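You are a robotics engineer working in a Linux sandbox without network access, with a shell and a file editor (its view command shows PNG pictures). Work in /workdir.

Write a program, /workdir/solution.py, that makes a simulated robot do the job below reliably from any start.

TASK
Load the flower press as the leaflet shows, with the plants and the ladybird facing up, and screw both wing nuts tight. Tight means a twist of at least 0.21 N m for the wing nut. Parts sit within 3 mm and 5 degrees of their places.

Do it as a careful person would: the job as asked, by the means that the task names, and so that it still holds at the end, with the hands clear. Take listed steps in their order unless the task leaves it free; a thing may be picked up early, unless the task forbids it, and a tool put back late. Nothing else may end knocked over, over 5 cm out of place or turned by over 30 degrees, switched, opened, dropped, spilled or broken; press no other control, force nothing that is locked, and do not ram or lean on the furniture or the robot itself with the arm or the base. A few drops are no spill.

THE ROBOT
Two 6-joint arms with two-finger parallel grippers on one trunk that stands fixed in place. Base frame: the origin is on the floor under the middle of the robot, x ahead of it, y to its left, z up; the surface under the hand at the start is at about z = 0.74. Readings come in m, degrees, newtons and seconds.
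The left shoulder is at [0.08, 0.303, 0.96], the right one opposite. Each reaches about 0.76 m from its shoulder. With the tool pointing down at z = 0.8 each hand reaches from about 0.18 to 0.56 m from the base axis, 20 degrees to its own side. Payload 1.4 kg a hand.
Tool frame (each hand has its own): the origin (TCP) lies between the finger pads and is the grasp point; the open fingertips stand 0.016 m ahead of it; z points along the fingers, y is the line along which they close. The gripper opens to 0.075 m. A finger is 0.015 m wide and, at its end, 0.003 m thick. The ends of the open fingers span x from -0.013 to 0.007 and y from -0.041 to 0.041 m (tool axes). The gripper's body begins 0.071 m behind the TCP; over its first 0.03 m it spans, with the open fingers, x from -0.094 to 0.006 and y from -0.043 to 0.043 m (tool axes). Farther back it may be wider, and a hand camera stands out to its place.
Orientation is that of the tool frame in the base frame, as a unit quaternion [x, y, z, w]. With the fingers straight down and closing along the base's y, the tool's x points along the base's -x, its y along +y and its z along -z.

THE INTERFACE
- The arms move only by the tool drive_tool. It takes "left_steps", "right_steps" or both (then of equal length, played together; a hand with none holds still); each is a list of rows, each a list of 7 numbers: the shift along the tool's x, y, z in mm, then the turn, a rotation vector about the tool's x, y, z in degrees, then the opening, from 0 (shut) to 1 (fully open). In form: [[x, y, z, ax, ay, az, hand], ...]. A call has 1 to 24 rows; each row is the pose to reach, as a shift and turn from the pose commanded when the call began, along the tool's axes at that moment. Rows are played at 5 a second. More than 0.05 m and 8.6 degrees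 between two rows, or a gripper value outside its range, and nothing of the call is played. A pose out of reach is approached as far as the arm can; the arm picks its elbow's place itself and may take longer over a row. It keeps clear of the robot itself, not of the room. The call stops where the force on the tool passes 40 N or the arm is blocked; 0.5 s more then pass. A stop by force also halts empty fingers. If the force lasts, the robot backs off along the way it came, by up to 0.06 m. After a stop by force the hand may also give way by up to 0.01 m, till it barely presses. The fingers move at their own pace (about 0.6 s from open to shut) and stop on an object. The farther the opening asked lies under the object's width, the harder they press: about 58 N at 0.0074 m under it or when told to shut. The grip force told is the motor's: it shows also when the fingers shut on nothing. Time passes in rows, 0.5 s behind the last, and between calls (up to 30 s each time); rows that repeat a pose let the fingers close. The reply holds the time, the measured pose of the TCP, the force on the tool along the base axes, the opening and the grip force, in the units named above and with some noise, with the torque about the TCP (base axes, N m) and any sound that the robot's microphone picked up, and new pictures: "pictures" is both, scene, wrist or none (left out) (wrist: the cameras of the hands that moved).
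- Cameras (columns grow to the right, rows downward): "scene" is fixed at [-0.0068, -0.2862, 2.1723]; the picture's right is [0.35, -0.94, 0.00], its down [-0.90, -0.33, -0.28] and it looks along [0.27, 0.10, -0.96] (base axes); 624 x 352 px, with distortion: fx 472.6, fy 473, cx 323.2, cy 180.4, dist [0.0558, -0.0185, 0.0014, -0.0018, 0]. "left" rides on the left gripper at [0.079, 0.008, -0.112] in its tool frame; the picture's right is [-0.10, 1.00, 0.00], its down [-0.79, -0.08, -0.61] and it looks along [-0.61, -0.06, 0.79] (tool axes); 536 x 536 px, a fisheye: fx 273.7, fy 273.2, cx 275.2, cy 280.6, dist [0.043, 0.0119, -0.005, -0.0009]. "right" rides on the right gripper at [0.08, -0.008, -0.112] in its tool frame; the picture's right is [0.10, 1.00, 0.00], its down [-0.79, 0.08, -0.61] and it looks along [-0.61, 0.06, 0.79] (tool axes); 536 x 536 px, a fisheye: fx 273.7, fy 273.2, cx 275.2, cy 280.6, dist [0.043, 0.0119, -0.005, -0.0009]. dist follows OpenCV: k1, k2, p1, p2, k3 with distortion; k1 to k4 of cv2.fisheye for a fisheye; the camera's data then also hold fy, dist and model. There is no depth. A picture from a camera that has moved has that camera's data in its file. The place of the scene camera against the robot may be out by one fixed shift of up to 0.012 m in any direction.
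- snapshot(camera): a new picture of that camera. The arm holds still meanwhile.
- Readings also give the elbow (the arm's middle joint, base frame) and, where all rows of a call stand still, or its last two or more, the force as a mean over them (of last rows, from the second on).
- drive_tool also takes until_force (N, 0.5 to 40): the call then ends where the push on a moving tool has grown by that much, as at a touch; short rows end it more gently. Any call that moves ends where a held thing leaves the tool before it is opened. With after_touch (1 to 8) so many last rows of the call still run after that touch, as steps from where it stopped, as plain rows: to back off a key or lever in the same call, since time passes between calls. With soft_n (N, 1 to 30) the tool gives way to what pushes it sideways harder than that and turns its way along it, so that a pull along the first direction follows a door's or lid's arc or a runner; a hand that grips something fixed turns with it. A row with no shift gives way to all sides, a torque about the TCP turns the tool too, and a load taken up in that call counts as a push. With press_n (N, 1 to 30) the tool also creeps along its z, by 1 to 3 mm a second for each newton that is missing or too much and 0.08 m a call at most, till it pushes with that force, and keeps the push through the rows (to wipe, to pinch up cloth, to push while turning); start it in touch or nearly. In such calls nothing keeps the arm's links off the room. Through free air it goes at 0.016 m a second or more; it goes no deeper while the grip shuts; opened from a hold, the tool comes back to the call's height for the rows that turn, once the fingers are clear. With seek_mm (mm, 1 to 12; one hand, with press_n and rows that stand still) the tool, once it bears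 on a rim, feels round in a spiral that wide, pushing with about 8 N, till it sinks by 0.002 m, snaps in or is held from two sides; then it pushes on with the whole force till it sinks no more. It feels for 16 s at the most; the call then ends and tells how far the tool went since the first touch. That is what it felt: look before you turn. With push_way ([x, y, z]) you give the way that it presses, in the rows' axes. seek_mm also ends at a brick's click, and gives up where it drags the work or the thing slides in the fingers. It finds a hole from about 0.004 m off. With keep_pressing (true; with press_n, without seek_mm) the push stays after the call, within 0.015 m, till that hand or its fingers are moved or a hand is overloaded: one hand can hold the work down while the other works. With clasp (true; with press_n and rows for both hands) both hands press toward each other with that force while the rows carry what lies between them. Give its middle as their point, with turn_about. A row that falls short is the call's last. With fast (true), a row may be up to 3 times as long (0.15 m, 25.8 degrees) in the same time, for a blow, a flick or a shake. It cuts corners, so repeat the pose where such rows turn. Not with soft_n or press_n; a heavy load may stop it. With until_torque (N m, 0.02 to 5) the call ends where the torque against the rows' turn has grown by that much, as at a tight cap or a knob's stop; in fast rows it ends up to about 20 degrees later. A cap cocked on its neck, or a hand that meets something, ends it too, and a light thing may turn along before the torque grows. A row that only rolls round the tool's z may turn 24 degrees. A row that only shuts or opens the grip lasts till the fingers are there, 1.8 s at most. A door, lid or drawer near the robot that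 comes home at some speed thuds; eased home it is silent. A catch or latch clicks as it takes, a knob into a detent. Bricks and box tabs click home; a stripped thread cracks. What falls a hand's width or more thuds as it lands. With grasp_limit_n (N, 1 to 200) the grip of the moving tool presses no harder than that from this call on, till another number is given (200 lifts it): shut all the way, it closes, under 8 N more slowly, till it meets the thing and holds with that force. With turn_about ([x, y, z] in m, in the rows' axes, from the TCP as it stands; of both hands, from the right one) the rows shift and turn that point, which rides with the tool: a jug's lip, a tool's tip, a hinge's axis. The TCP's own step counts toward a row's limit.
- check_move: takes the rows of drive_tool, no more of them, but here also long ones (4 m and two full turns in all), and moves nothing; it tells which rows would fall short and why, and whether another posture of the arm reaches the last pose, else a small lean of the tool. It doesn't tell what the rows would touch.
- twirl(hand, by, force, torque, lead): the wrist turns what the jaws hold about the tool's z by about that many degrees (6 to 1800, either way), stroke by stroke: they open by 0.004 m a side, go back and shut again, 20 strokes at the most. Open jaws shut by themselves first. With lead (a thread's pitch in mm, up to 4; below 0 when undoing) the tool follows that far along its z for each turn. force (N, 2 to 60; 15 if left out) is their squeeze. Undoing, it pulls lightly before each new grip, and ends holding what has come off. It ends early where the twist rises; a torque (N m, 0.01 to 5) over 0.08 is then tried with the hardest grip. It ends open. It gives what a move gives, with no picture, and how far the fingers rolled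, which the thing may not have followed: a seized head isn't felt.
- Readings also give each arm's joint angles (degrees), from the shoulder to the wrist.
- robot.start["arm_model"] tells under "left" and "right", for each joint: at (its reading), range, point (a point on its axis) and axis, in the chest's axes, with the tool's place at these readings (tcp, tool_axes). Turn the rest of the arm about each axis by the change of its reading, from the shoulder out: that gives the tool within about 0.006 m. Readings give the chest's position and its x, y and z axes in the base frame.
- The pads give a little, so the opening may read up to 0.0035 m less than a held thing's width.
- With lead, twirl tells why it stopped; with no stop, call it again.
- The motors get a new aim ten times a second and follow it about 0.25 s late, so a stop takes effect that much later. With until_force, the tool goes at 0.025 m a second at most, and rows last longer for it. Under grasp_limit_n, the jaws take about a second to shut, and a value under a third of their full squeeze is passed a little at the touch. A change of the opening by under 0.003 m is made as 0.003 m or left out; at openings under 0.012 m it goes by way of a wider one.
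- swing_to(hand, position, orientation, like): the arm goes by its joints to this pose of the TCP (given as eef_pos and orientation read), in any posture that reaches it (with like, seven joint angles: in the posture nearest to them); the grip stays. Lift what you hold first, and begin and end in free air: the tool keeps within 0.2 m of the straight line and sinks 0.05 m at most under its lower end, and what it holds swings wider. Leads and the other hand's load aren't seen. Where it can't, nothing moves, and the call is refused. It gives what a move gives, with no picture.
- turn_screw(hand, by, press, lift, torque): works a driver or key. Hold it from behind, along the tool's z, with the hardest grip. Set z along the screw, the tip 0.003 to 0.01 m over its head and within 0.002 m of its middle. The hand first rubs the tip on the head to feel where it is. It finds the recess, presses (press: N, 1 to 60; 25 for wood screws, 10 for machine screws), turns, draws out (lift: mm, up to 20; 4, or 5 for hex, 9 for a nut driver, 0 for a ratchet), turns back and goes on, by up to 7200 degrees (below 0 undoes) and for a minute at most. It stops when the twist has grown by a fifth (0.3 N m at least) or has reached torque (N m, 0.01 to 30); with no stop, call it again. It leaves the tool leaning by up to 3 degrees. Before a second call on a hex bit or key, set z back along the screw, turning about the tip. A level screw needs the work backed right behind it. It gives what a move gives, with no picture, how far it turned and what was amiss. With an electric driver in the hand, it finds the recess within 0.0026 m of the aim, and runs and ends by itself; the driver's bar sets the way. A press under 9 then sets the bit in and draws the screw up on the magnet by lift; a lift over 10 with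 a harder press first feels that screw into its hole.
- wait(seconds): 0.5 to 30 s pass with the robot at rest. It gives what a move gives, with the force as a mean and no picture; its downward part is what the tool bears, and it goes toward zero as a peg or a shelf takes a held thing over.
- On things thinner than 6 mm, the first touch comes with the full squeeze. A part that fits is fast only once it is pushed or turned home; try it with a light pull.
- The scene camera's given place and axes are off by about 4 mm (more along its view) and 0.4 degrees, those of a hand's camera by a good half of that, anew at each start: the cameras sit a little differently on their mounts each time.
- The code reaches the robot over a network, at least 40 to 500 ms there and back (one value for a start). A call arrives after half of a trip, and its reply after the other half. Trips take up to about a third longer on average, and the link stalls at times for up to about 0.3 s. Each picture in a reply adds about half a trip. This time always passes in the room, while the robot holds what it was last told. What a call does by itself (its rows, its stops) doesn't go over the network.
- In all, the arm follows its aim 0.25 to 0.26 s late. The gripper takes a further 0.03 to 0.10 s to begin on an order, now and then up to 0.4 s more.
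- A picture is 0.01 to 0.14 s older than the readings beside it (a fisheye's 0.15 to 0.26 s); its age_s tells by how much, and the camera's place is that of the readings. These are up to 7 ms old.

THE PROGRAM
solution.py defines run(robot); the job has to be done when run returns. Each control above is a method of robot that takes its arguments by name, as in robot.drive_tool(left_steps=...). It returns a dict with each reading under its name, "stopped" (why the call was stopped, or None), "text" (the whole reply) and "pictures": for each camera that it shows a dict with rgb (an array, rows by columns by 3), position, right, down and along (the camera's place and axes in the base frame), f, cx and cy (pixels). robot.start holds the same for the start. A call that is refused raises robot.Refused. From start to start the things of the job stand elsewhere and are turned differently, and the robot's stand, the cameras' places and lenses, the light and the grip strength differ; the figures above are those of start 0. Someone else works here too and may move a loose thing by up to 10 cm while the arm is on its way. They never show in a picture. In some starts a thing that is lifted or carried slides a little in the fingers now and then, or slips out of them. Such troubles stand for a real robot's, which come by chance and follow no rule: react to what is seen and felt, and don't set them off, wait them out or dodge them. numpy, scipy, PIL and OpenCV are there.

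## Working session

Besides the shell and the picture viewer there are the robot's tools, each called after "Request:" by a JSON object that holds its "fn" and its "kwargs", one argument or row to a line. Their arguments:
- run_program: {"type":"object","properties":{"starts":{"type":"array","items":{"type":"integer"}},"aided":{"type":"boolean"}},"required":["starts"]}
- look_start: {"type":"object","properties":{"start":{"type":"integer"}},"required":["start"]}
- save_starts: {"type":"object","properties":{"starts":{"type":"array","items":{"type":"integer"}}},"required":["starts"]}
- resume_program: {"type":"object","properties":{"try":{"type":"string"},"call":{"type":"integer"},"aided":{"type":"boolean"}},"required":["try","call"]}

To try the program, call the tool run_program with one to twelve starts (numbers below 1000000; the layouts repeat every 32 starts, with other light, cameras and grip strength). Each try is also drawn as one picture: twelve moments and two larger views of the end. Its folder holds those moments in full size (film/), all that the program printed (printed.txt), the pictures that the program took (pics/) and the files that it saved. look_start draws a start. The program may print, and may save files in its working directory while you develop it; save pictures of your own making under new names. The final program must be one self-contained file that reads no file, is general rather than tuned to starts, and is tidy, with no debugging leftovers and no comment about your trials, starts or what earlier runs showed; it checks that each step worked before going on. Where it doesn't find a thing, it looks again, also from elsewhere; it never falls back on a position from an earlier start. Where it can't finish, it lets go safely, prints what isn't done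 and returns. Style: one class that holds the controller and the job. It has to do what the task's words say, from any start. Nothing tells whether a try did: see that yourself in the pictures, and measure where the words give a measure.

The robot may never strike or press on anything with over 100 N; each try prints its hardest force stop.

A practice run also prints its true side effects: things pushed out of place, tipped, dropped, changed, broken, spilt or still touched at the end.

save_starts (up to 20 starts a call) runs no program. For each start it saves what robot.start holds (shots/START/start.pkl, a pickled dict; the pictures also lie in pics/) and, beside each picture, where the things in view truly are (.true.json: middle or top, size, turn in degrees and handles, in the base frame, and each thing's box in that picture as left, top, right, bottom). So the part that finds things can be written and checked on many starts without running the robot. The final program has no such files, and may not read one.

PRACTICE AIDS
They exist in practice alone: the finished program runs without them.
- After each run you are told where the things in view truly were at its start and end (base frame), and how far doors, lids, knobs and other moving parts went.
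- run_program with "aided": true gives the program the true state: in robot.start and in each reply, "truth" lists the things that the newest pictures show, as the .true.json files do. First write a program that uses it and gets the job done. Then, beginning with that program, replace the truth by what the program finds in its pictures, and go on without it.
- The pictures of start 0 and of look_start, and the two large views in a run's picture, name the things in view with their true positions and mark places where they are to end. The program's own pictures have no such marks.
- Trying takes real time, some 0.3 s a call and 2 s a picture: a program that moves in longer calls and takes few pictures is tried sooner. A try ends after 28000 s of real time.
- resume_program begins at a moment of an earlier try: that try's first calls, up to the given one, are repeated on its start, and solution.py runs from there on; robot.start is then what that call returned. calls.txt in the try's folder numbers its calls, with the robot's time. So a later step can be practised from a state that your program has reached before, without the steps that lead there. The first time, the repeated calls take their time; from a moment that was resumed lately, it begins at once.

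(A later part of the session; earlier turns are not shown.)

```bash
cd /workdir && cat src/e_sheets.py src/f_nuts.py
```

```text
    # ------------------------------------------------------------ keeping clear

    def obstacles(self, spare=None):
        """Boxes round all that stands on the table, but for one thing."""
        boxes = []
        for slab in self.slabs:
            T = self.slab_pose(slab)
            if slab is spare:
                continue
            if slab is not self.base:
                boxes.append((T, LENGTH / 2, WIDTH / 2, slab.height + THICKNESS[slab.kind]))
                continue
            boxes.append((T, LENGTH / 2, WIDTH / 2, TABLE + self.stack_height()))
            for side in (-1, 1):
                radius, top = (WING_SPAN / 2, BOLT_TOP + 0.012) if side in self.fitted else (0.005, BOLT_TOP)
                boxes.append((T @ shift(side * HOLE_X), radius, radius, TABLE + top))
        for T in self.rests:
            boxes += [(T @ shift(x), 0.005, 0.045, TABLE + REST_HEIGHT) for x in (-0.048, 0.048)]
            boxes.append((T, 0.048, 0.045, TABLE + 0.004))
        for nut in self.nuts:
            if nut is not spare:
                middle = transform(nut.pose, NUT_MIDDLE)
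                boxes.append((pose(rot("z", heading(nut.pose)), (*middle[:2], 0)), WING_SPAN / 2, 0.01, middle[2] + 0.009))
        return boxes

    def clearance(self, T, opening, boxes):
        """How much room the hand has left, after an allowance that grows away from the fingertips."""
        local = hand_points(opening)
        points = transform(T, local)
        room = points[:, 2] - TABLE
        room = np.minimum(room, self.leaflet_foot + 0.65 * room - points[:, 0])
        for box in boxes:
            if np.linalg.norm(box[0][:2, 3] - T[:2, 3]) < 0.28:
                room = np.minimum(room, box_distance(box, points))
        return (room - 0.0005 - 0.06 * (FINGERTIP - local[:, 2])).min()

    def raised(self, T, height):
        """T lifted by height and, where the arm can't reach that, drawn toward the robot as well."""
        inward = ARM_FOOT - T[:3, 3]
        inward = inward * [1, 1, 0] / np.hypot(*inward[:2])
        for share in np.arange(0, 2, 0.125):
            lifted = shift(*(height * (share * inward + [0, 0, 1]))) @ T
            if self.margin(lifted) > 1:
                break
        return lifted

    def travel(self, T, height=0.085, **options):
        """Goes to T with the TCP at least so high over the table on the way."""
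        here = self.tool()
        stops = [self.raised(P, TABLE + height - P[2, 3]) for P in (here, T) if P[2, 3] < TABLE + height - 0.005]
        stops = [P for P in stops if self.margin(P) > 0]
        if self.adrift:
            if here[2, 3] < TABLE + height - 0.005 and stops:
                self.move(stops.pop(0), learn=False)
            self.resume_command()
        return self.move(*stops, T, rest=4, **options)

    def let_go(self, opening, height=0.03):
        self.set_grip(opening)
        self.held = None
        self.move(self.raised(self.tool(), height), step=0.008, rest=4)

    # ------------------------------------------------------------ sheets

    @staticmethod
    def sheet_grips(depth, rolls):
        """Tool poses in a sheet's frame that pinch its long edges, the plainest first, each with a cost."""
        grips = []
        for flip, along, pitch, roll in itertools.product((0, 180), (0, -0.015, 0.015, -0.03, 0.03),
                                                          (0, -10, 10, -20, 20, -30), rolls):
            R = rot("z", flip) @ rot("x", roll) @ rot("y", pitch) @ DOWN
            tips = np.array([(x, y, FINGERTIP) for x in (0.001, -0.008) for y in (-0.027, 0.027)]) @ R.T
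            position = np.array([along, 0, -depth - abs(roll) * 0.0005]) - [*tips[:, :2].mean(0), tips[:, 2].min()]
            grips.append((abs(along) / 0.015 + abs(pitch) / 10 + abs(roll) / 2, pose(R, position)))
        return sorted(grips, key=lambda grip: grip[0])

    def over_press(self, in_sheet, turned, height, aside=0.0):
        """The tool pose that holds a sheet level over the press."""
        return self.slab_pose(self.base) @ pose(rot("z", turned), (0, aside, height)) @ in_sheet

    def plan_sheet(self, sheet, T):
        """The best grip on a sheet at T that also serves at the press, and which way round it goes on."""
        boxes, best, lowest = self.obstacles(sheet), None, np.inf
        under = T[2, 3] - TABLE - abs(T[2, 1]) * WIDTH / 2
        rolls = (0, -4, 4, -8, 8) if under > 0.01 and sheet.kind != "ladybird" else (0,)
        for cost, grip in self.sheet_grips(min(0.005 if sheet.kind != "ladybird" else 0.002, under - 0.0002), rolls):
            if cost >= lowest:
                break
            pick = T @ grip
            margin = min(self.margin(pick), self.margin(shift(z=0.015) @ pick) + 2)
            if margin < 4 or self.clearance(shift(z=0.002) @ pick, SHEET_OPENING, boxes) < 0:
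                continue
            for turned in (0, 180):
                placing = min(self.margin(self.over_press(grip, turned, z)) for z in (0.015, BOLT_TOP + 0.02))
                strain = cost + max(0, 12 - margin) / 4 + max(0, 15 - placing) / 3
                total = strain + 8 * (sheet.kind != "card" and turned != self.turned)
                if placing > 4 and total < lowest:
                    best, lowest = SimpleNamespace(grip=grip, turned=turned, strain=strain), total
        return best

    def choose_way_round(self):
        """Picks the way round in which all the printed sheets can best go on, so that they lie alike."""
        costs = {0: 0.0, 180: 0.0}
        for self.turned, sheet in itertools.product(costs, self.slabs):
            if sheet.kind in ("daisy", "fern", "ladybird"):
                T = self.slab_pose(sheet)
                inward = (ARM_FOOT - T[:3, 3]) * [1, 1, 0]
                plan = self.plan_sheet(sheet, shift(*inward * max(0, 1 - 0.52 / np.linalg.norm(inward))) @ T)
                costs[self.turned] += 0 if plan is None else plan.strain + 8 * (plan.turned != self.turned)
        self.turned = min(costs, key=costs.get)

    def slide_room(self, sheet, T, way):
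        """How far a sheet at T can slide along a way without meeting anything or leaving its rack."""
        boxes, outline = self.obstacles(sheet), slab_points(17, 0.004) + [0, 0, 0.001]
        rails = [(a[:2, 3] + b[:2, 3]) / 2 for a in self.rests for b in self.rests
                 if np.linalg.norm(a[:2, 3] - b[:2, 3]) < 0.1]

        def overlap(length):
            points = transform(shift(*length * way) @ T, outline)
            return sum((box_distance(box, points) < 0).sum() for box in boxes)

        def borne(length):
            middle = (T[:3, 3] + length * way)[:2]
            if T[2, 3] < TABLE + REST_HEIGHT / 2:
                return self.on_table(middle, 0)
            return any(np.linalg.norm(middle - rail) < 0.026 for rail in rails)

        length = 0.0
        while length < 0.2 and borne(length + 0.005) and overlap(length + 0.005) <= overlap(length):
            length += 0.005
        return length

    def plan_push(self, sheet, T, way, length):
        """Where the fingertips begin and end to push a sheet by its edge, and their opening; or None.

        Two fingers keep the sheet straight. Shut ones reach farther, and do for a short way.
        """
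        top = T[2, 3] + THICKNESS[sheet.kind]
        edge = T[:3, 3] - way * (abs(way @ T[:3, :2]) @ [LENGTH / 2, WIDTH / 2])
        aside = np.cross([0, 0, 1], way)
        behind = np.degrees(np.arctan2(-way[1], -way[0]))
        opening = 0.045 if abs(way @ T[:3, 1]) > 0.5 else 0.03
        options = [(opening, length, rot("z", behind + flip) @ rot("y", -lean))
                   for lean in range(0, 50, 5) for flip in (0, 180)]
        options += [(0.0, min(length, 0.06), rot("z", bearing(edge)) @ rot("y", -lean) @ rot("z", turn))
                    for lean in range(0, 65, 5) for turn in (0, 45, -45, 75, -75, 90, -90, 105, -105)]
        others, boxes = self.obstacles(sheet), self.obstacles()
        for opening, length, R in options:
            points = hand_points(opening, 25) @ (R @ DOWN).T
            height = max(top - 0.008, TABLE + 0.0005) - points[:, 2].min()
            low = points[points[:, 2] + height < top]
            touch = edge - way * (low @ way).max() - aside * (low @ aside).mean()
            start, end = (pose(R @ DOWN, (*(touch + along * way)[:2], height)) for along in (-0.008, length))
            if (min(self.margin(start), self.margin(end), self.margin(shift(z=0.018) @ start) + 3) > 5
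                    and self.clearance(shift(z=0.002) @ start, opening, boxes) > 0
                    and all(self.clearance(shift(*share * length * way + [0, 0, 0.002]) @ start, opening, others) > 0
                            for share in (0.3, 0.6, 1.05))):
                return SimpleNamespace(start=start, end=end, opening=opening)
        return None

    def plan_slide(self, sheet):
        """The shortest push that brings a sheet where it can be pinched well, else the one that helps most."""
        T = self.slab_pose(sheet)
        on_rest = sheet.flat and sheet.height > TABLE + REST_HEIGHT / 2
        T = pose(rot("z", heading(T)), (*T[:2, 3], sheet.height if on_rest else TABLE))
        options = []
        for way in (T[:3, 1], -T[:3, 1]) if on_rest else (T[:3, 1], -T[:3, 1], T[:3, 0], -T[:3, 0]):
            room = self.slide_room(sheet, T, way)
            for length in np.unique(np.minimum(np.arange(0.025, 0.2, 0.015), room)) if room > 0.012 else ():
                plan = self.plan_sheet(sheet, shift(*way * (length - 0.008)) @ T)
                astray = abs(np.hypot(*(T[:3, 3] + length * way - ARM_FOOT)[:2]) - 0.4)
                options.append(((20 + 100 * astray if plan is None else plan.strain) + 40 * length, way, length))
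                if plan is not None and plan.strain < 2.5:
                    break
        for _, way, length in sorted(options, key=lambda option: option[0])[:8]:
            push = self.plan_push(sheet, T, way, length)
            if push is not None:
                return push
        return None

    def slide_sheet(self, sheet, push):
        planned = self.slab_pose(sheet)
        self.travel(self.raised(push.start, 0.03), grip=push.opening / FULL_OPENING)
        self.look()
        moved = self.slab_pose(sheet)[:3, 3] - planned[:3, 3]
        start, end = shift(*moved[:2]) @ push.start, shift(*moved[:2]) @ push.end
        if sheet.seen is not False and np.linalg.norm(moved) < 0.01 and self.margin(start) > 1:
            self.reach(self.raised(start, 0.016), 0.003, 0.003, 3, step=0.008)
            self.reach(start, 0.003, 0.0015, 3, 3, step=0.005)
            self.move(end, step=0.005, learn=False)
            self.move(shift(*0.005 * (start - end)[:3, 3] / np.linalg.norm((start - end)[:3, 3])) @ end,
                      self.raised(end, 0.03), step=0.006, rest=0)
        self.forget(sheet)
        self.watch(*(planned + end - start)[:2, 3], 0.22)

    def pick_sheet(self, sheet, plan):
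        """Pinches a sheet by its long edges and lifts it; tells whether it is in the hand."""
        planned = self.slab_pose(sheet)
        self.travel(self.raised(planned @ plan.grip, 0.035), grip=SHEET_OPENING / FULL_OPENING)
        self.look()
        if not sheet.seen or self.margin(self.slab_pose(sheet) @ plan.grip) < 1:
            return False
        grasp = self.slab_pose(sheet) @ plan.grip
        self.reach(self.raised(grasp, 0.016), 0.003, 0.004, 3, step=0.008)
        self.reach(grasp, 0.002, 0.0015, 2, step=0.005)
        width = self.set_grip(0, SHEET_SQUEEZE, 7)
        if abs(width - WIDTH) > 0.004:
            self.set_grip(SHEET_OPENING)
            self.move(self.raised(grasp, 0.04), step=0.01)
            return False
        sheet.in_camera = inverse(self.camera()) @ self.slab_pose(sheet)
        self.held = sheet
        self.forget(sheet)
        self.move(self.raised(self.tool(), 0.03), step=0.006, rest=0)
        return True

    def holds_sheet(self):
        return abs(self.reply["right_width"] - WIDTH) < 0.005 and self.held.seen

    def sight_press(self, sheet, turned):
        """Measures the press past the held sheet, from farther and farther off if it isn't where it was."""
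        in_sheet = inverse(self.mount() @ sheet.in_camera)
        for aside, height in ((0.06, 0.018), (0.07, 0.06), (0.13, 0.11), (0.2, 0.16)):
            views = [self.raised(self.over_press(in_sheet, turned, BOLT_TOP + 0.018, side * aside), height - 0.018)
                     for side in (-1, 1)]
            views.sort(key=lambda T: np.linalg.norm(T[:3, 3] - self.tool()[:3, 3]) - min(self.margin(T), 10))
            for T in views:
                if self.margin(T) < 1:
                    continue
                base = self.base
                self.travel(T)
                self.look(search=True)
                if not self.holds_sheet():
                    return False
                if self.base.seen:
                    return self.base is base or self.sight_press(sheet, turned)
        return False

    def thread_sheet(self, sheet, turned):
        """Lowers the held sheet over both bolts; tells whether they came through its holes."""
        holes = np.array([(-HOLE_X, 0, 0), (HOLE_X, 0, 0)])

        def target(height):
            return self.over_press(inverse(self.mount() @ sheet.in_camera), turned, height)

        def offsets(tool, height):
            held = self.mount() @ sheet.in_camera
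            return transform(tool @ held, holes) - transform(target(height) @ held, holes)

        def misfit(height):
            return lambda tool: np.r_[((offsets(tool, height) - nudge) / [0.0009, 0.0009, 0.004]).ravel(),
                                      (tool @ self.mount() @ sheet.in_camera)[2, 1] / 0.05]

        for attempt in range(8):
            nudge = 0.0011 * (attempt > 1) * np.array([np.cos(2.4 * attempt), np.sin(2.4 * attempt), 0])
            if not self.sight_press(sheet, turned):
                return False
            self.move(target(BOLT_TOP + 0.014), shift(*nudge) @ target(BOLT_TOP + 0.005), step=0.006)
            self.look()
            if not self.holds_sheet():
                return False
            self.settle(misfit(BOLT_TOP + 0.004))
            for depth in (-0.001, 0.002, 0.005, 0.008):
                self.move(shift(*nudge) @ target(BOLT_TOP - depth), step=0.001, learn=False)
                if depth < 0:
                    self.settle(misfit(BOLT_TOP - depth), 2)
                if offsets(self.tool(), BOLT_TOP)[:, 2].max() < -0.004:
                    below = -transform(inverse(self.mount() @ sheet.in_camera), hand_points(WIDTH))[:, 2].min()
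                    self.move(target(self.stack_height() + below + 0.0005), step=0.003, learn=False)
                    return True
            self.move(target(BOLT_TOP + 0.015), step=0.004)
        return False

    def sits_on_press(self, kind):
        """Looks whether the press now has this sheet on top, flat and on both bolts."""
        self.stack.append(kind)
        self.place_slab(self.base, self.slab_pose(self.base), 0.003, 2.0)
        self.look()
        for turn in (0, 60):
            if self.base.seen and self.base.fit.inner_score > 0.5:
                return True
            self.watch(*self.slab_pose(self.base)[:2, 3], 0.2, turn)
        if self.base.seen:
            return True
        self.stack.pop()
        return False

    def load_sheet(self, kind):
        near, failed_picks = None, 0
        for _ in range(14):
            sheet = min(self.find_slabs(kind, near), key=lambda slab: self.slab_pose(slab)[1, 3])
            near = self.slab_pose(sheet)[:2, 3]
            plan = self.plan_sheet(sheet, self.slab_pose(sheet))
            if plan is None or plan.strain > 7 or failed_picks > 1:
                push = self.plan_slide(sheet)
                if push is not None:
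                    self.slide_sheet(sheet, push)
                    failed_picks = 0
                    continue
                if plan is None:
                    raise RuntimeError("the %s can't be got at" % NAMES[kind])
            if not self.pick_sheet(sheet, plan):
                failed_picks += bool(sheet.seen)
                self.forget(sheet)
                continue
            threaded = self.thread_sheet(sheet, plan.turned)
            near = self.tool()[:2, 3]
            if not threaded and self.holds_sheet():
                raise RuntimeError("the %s doesn't go onto the bolts" % NAMES[kind])
            self.let_go(0.063, 0.04)
            if np.linalg.norm(near - self.slab_pose(self.base)[:2, 3]) < 0.045 and self.sits_on_press(kind):
                return
        raise RuntimeError("the %s couldn't be loaded" % NAMES[kind])

    def read_facing(self):
        """Finds which way the ladybird looks, so that the leaves round it can serve as marks."""
        scores = {-1: 0.0, 1: 0.0}
        for turn in (0, 40):
            self.find_press(turn)
            for self.facing in scores:
                fit = self.measure(self.base)
                scores[self.facing] += 0 if fit is None else fit.score
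            self.facing = 0
        self.facing = max(scores, key=scores.get)

    # ------------------------------------------------------------ finding nuts

    def spot_nuts(self):
        """Updates the list of loose nuts from the newest picture."""
        view = self.view
        eye = view.camera[:3, 3]
        for nut in self.nuts:
            T = inverse(view.camera) @ nut.pose
            points = transform(T, NUT_POINTS)
            shown = not is_hidden(view, project(view, points)).any() and 0 < points[:, 2].min() < 0.3
            nut.seen = False if shown else None
            if shown and points[:, 2].min() < 0.17:
                nut.fit = fit_nut(view, T, pose_doubt(4, 0.0015), (8, 5, 3))
                if nut.fit.match > 0.65 and nut.fit.score > 0.75:
                    nut.pose, nut.seen, nut.sure, nut.misses = view.camera @ nut.fit.pose, True, True, 0
        top, spots = TABLE + self.stack_height(), []
        if self.base is not None:
            to_press = inverse(self.slab_pose(self.base))
            spots = [spot for spot in brass_spots(view, top)
                     if (abs(transform(to_press, spot)[:2]) < [LENGTH / 2 + 0.003, WIDTH / 2 + 0.003]).all()]
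        on_press = [(spot - eye) / np.linalg.norm(spot - eye) for spot in spots]
        spots += [spot for spot in brass_spots(view, TABLE)
                  if all(sight @ (spot - eye) < 0.9999 * np.linalg.norm(spot - eye) for sight in on_press)]
        for spot in spots:
            if any(np.linalg.norm(self.on_bolt(side, 0)[:3, 3] - spot) < 0.02 for side in self.fitted):
                continue
            known = [nut for nut in self.nuts if np.linalg.norm(transform(nut.pose, NUT_MIDDLE) - spot) < 0.018]
            if any(nut.seen for nut in known):
                continue
            fit = lying_nut(view, spot)
            T = view.camera @ fit.pose
            if fit.match < 0.45 or fit.score < 0.6 or fit.seen.mean() < 0.9:
                continue
            nut = known[0] if known else SimpleNamespace(kind="nut", eye=eye, sure=False)
            self.nuts += [] if known else [nut]
            nut.pose, nut.fit, nut.seen, nut.misses = T, fit, True, 0
            nut.sure = nut.sure or np.linalg.norm(eye - nut.eye) > 0.05 or np.linalg.norm(eye - spot) < 0.2
        for nut in self.nuts:
            nut.misses += nut.seen is False
        self.nuts = [nut for nut in self.nuts if nut.misses < (2 if nut.sure else 1)]

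    def measure_held_nut(self):
        """Measures how the nut in the hand lies before the camera, and hides what it covers."""
        nut = self.held
        fits = [fit_nut(self.view, nut.in_camera @ shift(z=WING_GRIP) @ pose(rot("x", swing)) @ shift(z=-WING_GRIP),
                        pose_doubt([10, 4, 4], 0.002)) for swing in (0, -20, 20)]
        nut.fit = max(fits, key=lambda fit: fit.match + 0.5 * fit.score)
        nut.seen = nut.fit.match > 0.4 and nut.fit.score > 0.55
        if nut.seen:
            nut.in_camera = nut.fit.pose
        for part in NUT_PARTS:
            hide(self.view, transform(nut.in_camera, part), 2)

    def measure_fitted_nut(self, nut):
        """Measures a nut on its bolt, whichever way its wings stand, and hides what it covers."""
        view = self.view
        nut.seen = None
        T = inverse(view.camera) @ self.on_bolt(nut.side, nut.height)
        if T[2, 3] < 0.4 * np.linalg.norm(T[:3, 3]) or T[2, 3] > 0.45:
            return
        guesses = [T @ pose(rot("z", angle)) for angle in range(0, 180, 12)]
        guesses.sort(key=lambda guess: -nut_match(view, guess, slide=True)[0])
        nut.fit = max((fit_nut(view, guess, pose_doubt([2, 2, 8], 0.002), (8, 5, 3)) for guess in guesses[:2]),
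                      key=lambda fit: fit.match + 0.5 * fit.score)
        if nut.fit.seen.mean() > 0.4:
            nut.seen = bool(nut.fit.match > 0.5 and nut.fit.score > 0.6 and tilt(view.camera @ nut.fit.pose) < 12)
        for part in NUT_PARTS:
            hide(view, transform(nut.fit.pose if nut.seen else guesses[0], part), 2 if nut.seen else 4)

    # ------------------------------------------------------------ handling nuts

    @staticmethod
    def nut_grip(T, flip, lean):
        """The tool pose that pinches the wing tips of a nut at T, leaning about the line between them."""
        R = rot("z", heading(T) + 90 + flip) @ rot("y", lean) @ DOWN
        point = transform(T, [0, 0, WING_GRIP])
        tips = np.array([(x, 0, FINGERTIP) for x in (0.001, -0.008)]) @ R.T
        floor = transform(T, NUT_POINTS)[:, 2].min()
        for depth in np.arange(0.008, 0, -0.0005):
            position = point - R @ [-0.0035 - 0.25 * depth, 0, FINGERTIP - depth]
            if position[2] + tips[:, 2].min() > floor:
                break
        return pose(R, position)

    def can_reach(self, T, opening, boxes):
        """Whether the hand can come down to T and work there."""
        return (self.margin(T) > 4 and self.margin(shift(z=0.02) @ T) > 1
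                and self.clearance(shift(z=0.002) @ T, opening, boxes) > 0)

    def free_spots(self, boxes):
        """Places among the parts, so surely on the table, that have room round them, the roomiest first."""
        spots = np.array([(x, y, TABLE) for x in np.arange(0.24, 0.56, 0.02) for y in np.arange(-0.6, 0, 0.02)
                          if self.on_table((x, y), 0.015)])
        room = np.min([box_distance(box, spots) for box in boxes], axis=0)
        merit = np.minimum(room, 0.07) - 0.3 * abs(np.hypot(*(spots - ARM_FOOT)[:, :2].T) - 0.36)
        chosen = []
        for k in np.argsort(-merit):
            if room[k] > 0.03 and all(np.linalg.norm(spots[k] - other) > 0.045 for other in chosen):
                chosen.append(spots[k])
        return chosen[:8]

    def plan_righting(self, T, boxes, spots):
        """A grip on a nut at T and a pose to let go at, from which it settles with its wings up."""
        side = np.sign(np.cross(T[:3, 2], [0, 0, 1]) @ T[:3, 0])
        tipped = tilt(T)
        for left, lean, flip in itertools.product((10, 20, 28), (-40, 30, -35, 25, -45, -30, 20, -25), (0, 180)):
            grasp = self.nut_grip(T, flip, lean)
            if grasp[:2, 2] @ T[:2, 2] > 0 or not self.can_reach(grasp, NUT_OPENING, boxes):
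                continue
            wings = rot("z", heading(T))
            righted = wings @ rot("x", side * min(tipped - left, 90 - left)) @ wings.T @ T[:3, :3]
            options = []
            for spot, turn in itertools.product(spots, range(0, 360, 20)):
                R = rot("z", turn) @ righted
                place = pose(R, spot - [0, 0, (NUT_POINTS @ R[2]).min()]) @ inverse(T) @ grasp
                if self.margin(place) > 10 and self.can_reach(place, NUT_OPENING, boxes):
                    options.append((abs(self.joints_for(place) - self.joints_for(grasp)).sum(), place))
                if len(options) > 12:
                    break
            if options:
                return SimpleNamespace(flip=flip, lean=lean, place=min(options, key=lambda option: option[0])[1])
        return None

    def plan_transfer(self, T, boxes, spots):
        """A grip on a nut at T and a pose that sets it down, lying as before, where it is easy to handle."""
        middle = transform(T, NUT_MIDDLE)
        floor = transform(T, NUT_POINTS)[:, 2].min()
        for lean, flip in itertools.product((0, -10, 10, -20, 20, -30, 30, -40), (0, 180)):
            grasp = self.nut_grip(T, flip, lean)
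            if not self.can_reach(grasp, NUT_OPENING, boxes):
                continue
            for spot, turn in itertools.product(spots[:4], range(0, 360, 30)):
                carry = pose(rot("z", turn), spot) @ shift(-middle[0], -middle[1], -floor)
                if (self.margin(carry @ grasp) > 8 and self.can_reach(carry @ grasp, NUT_OPENING, boxes)
                        and (tilt(T) < 20 or self.plan_righting(carry @ T, boxes, spots[:3]))):
                    return SimpleNamespace(flip=flip, lean=lean, place=carry @ grasp)
        return None

    def pick_nut(self, nut, flip, lean):
        """Pinches a nut by its wing tips and lifts it; tells whether it is in the hand."""
        planned = nut.pose
        above = self.raised(self.nut_grip(planned, flip, lean), 0.025)
        self.travel(above, grip=NUT_OPENING / FULL_OPENING)
        self.look(search=True)
        if nut.seen and nut.pose[:2, 0] @ planned[:2, 0] < 0:
            nut.pose = nut.pose @ pose(rot("z", 180))
        if not nut.seen or np.linalg.norm(untwist(inverse(planned) @ nut.pose) / np.repeat([0.4, 0.012], 3)) > 1:
            return False
        grasp = self.nut_grip(nut.pose, flip, lean)
        if self.margin(grasp) < 1:
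            return False
        self.lower_onto(grasp)
        nut.in_camera = inverse(self.camera()) @ nut.pose @ pose(rot("z", flip))
        if abs(self.set_grip(0, NUT_SQUEEZE, 7) - WING_SPAN) > 0.005:
            self.set_grip(NUT_OPENING)
            self.move(above, step=0.01)
            return False
        self.held = nut
        self.nuts = [other for other in self.nuts if other is not nut]
        self.move(self.raised(self.tool(), 0.02), step=0.006)
        self.look()
        return True

    def holds_nut(self):
        return abs(self.reply["right_width"] - WING_SPAN) < 0.005

    def put_nut_down(self, place):
        """Sets the held nut down so that it just touches the table, and lets go."""
        if self.travel(self.raised(place, 0.02)) and self.holds_nut():
            self.look()
            lowest = transform(place @ self.mount() @ self.held.in_camera, NUT_POINTS)[:, 2].min()
            self.lower_onto(shift(z=TABLE - lowest) @ place, 0.005)
        self.let_go(NUT_OPENING)

    def take_nut(self):
        """Gets a nut into the hand with its wings up, first standing it up on the table if it lies."""
        near = None
        for _ in range(20):
            nuts = self.search(lambda: [nut for nut in self.nuts if nut.sure and not nut.misses], near)
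            if not nuts:
                raise RuntimeError("a wing nut can't be found")
            here = self.tool()[:3, 3]
            nut = min(nuts, key=lambda nut: 10 * (tilt(nut.pose) > 20) + np.linalg.norm(nut.pose[:3, 3] - here))
            boxes, upright, near = self.obstacles(nut), tilt(nut.pose) < 20, nut.pose[:2, 3]
            grasps = {flip: self.nut_grip(nut.pose, flip, SCREW_LEAN) for flip in (0, 180)}
            flips = [flip for flip in grasps if upright and self.can_reach(grasps[flip], NUT_OPENING, boxes)]
            if flips:
                if self.pick_nut(nut, max(flips, key=lambda flip: self.margin(grasps[flip])), SCREW_LEAN):
                    return nut
                continue
            spots = self.free_spots(boxes)
            plan = not upright and self.plan_righting(nut.pose, boxes, spots) or self.plan_transfer(nut.pose, boxes, spots)
            if not plan:
                raise RuntimeError("a wing nut can't be got at")
            if self.pick_nut(nut, plan.flip, plan.lean):
                self.put_nut_down(plan.place)
                near = self.tool()[:2, 3]
                self.look(search=True)
        raise RuntimeError("a wing nut couldn't be stood up")
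```

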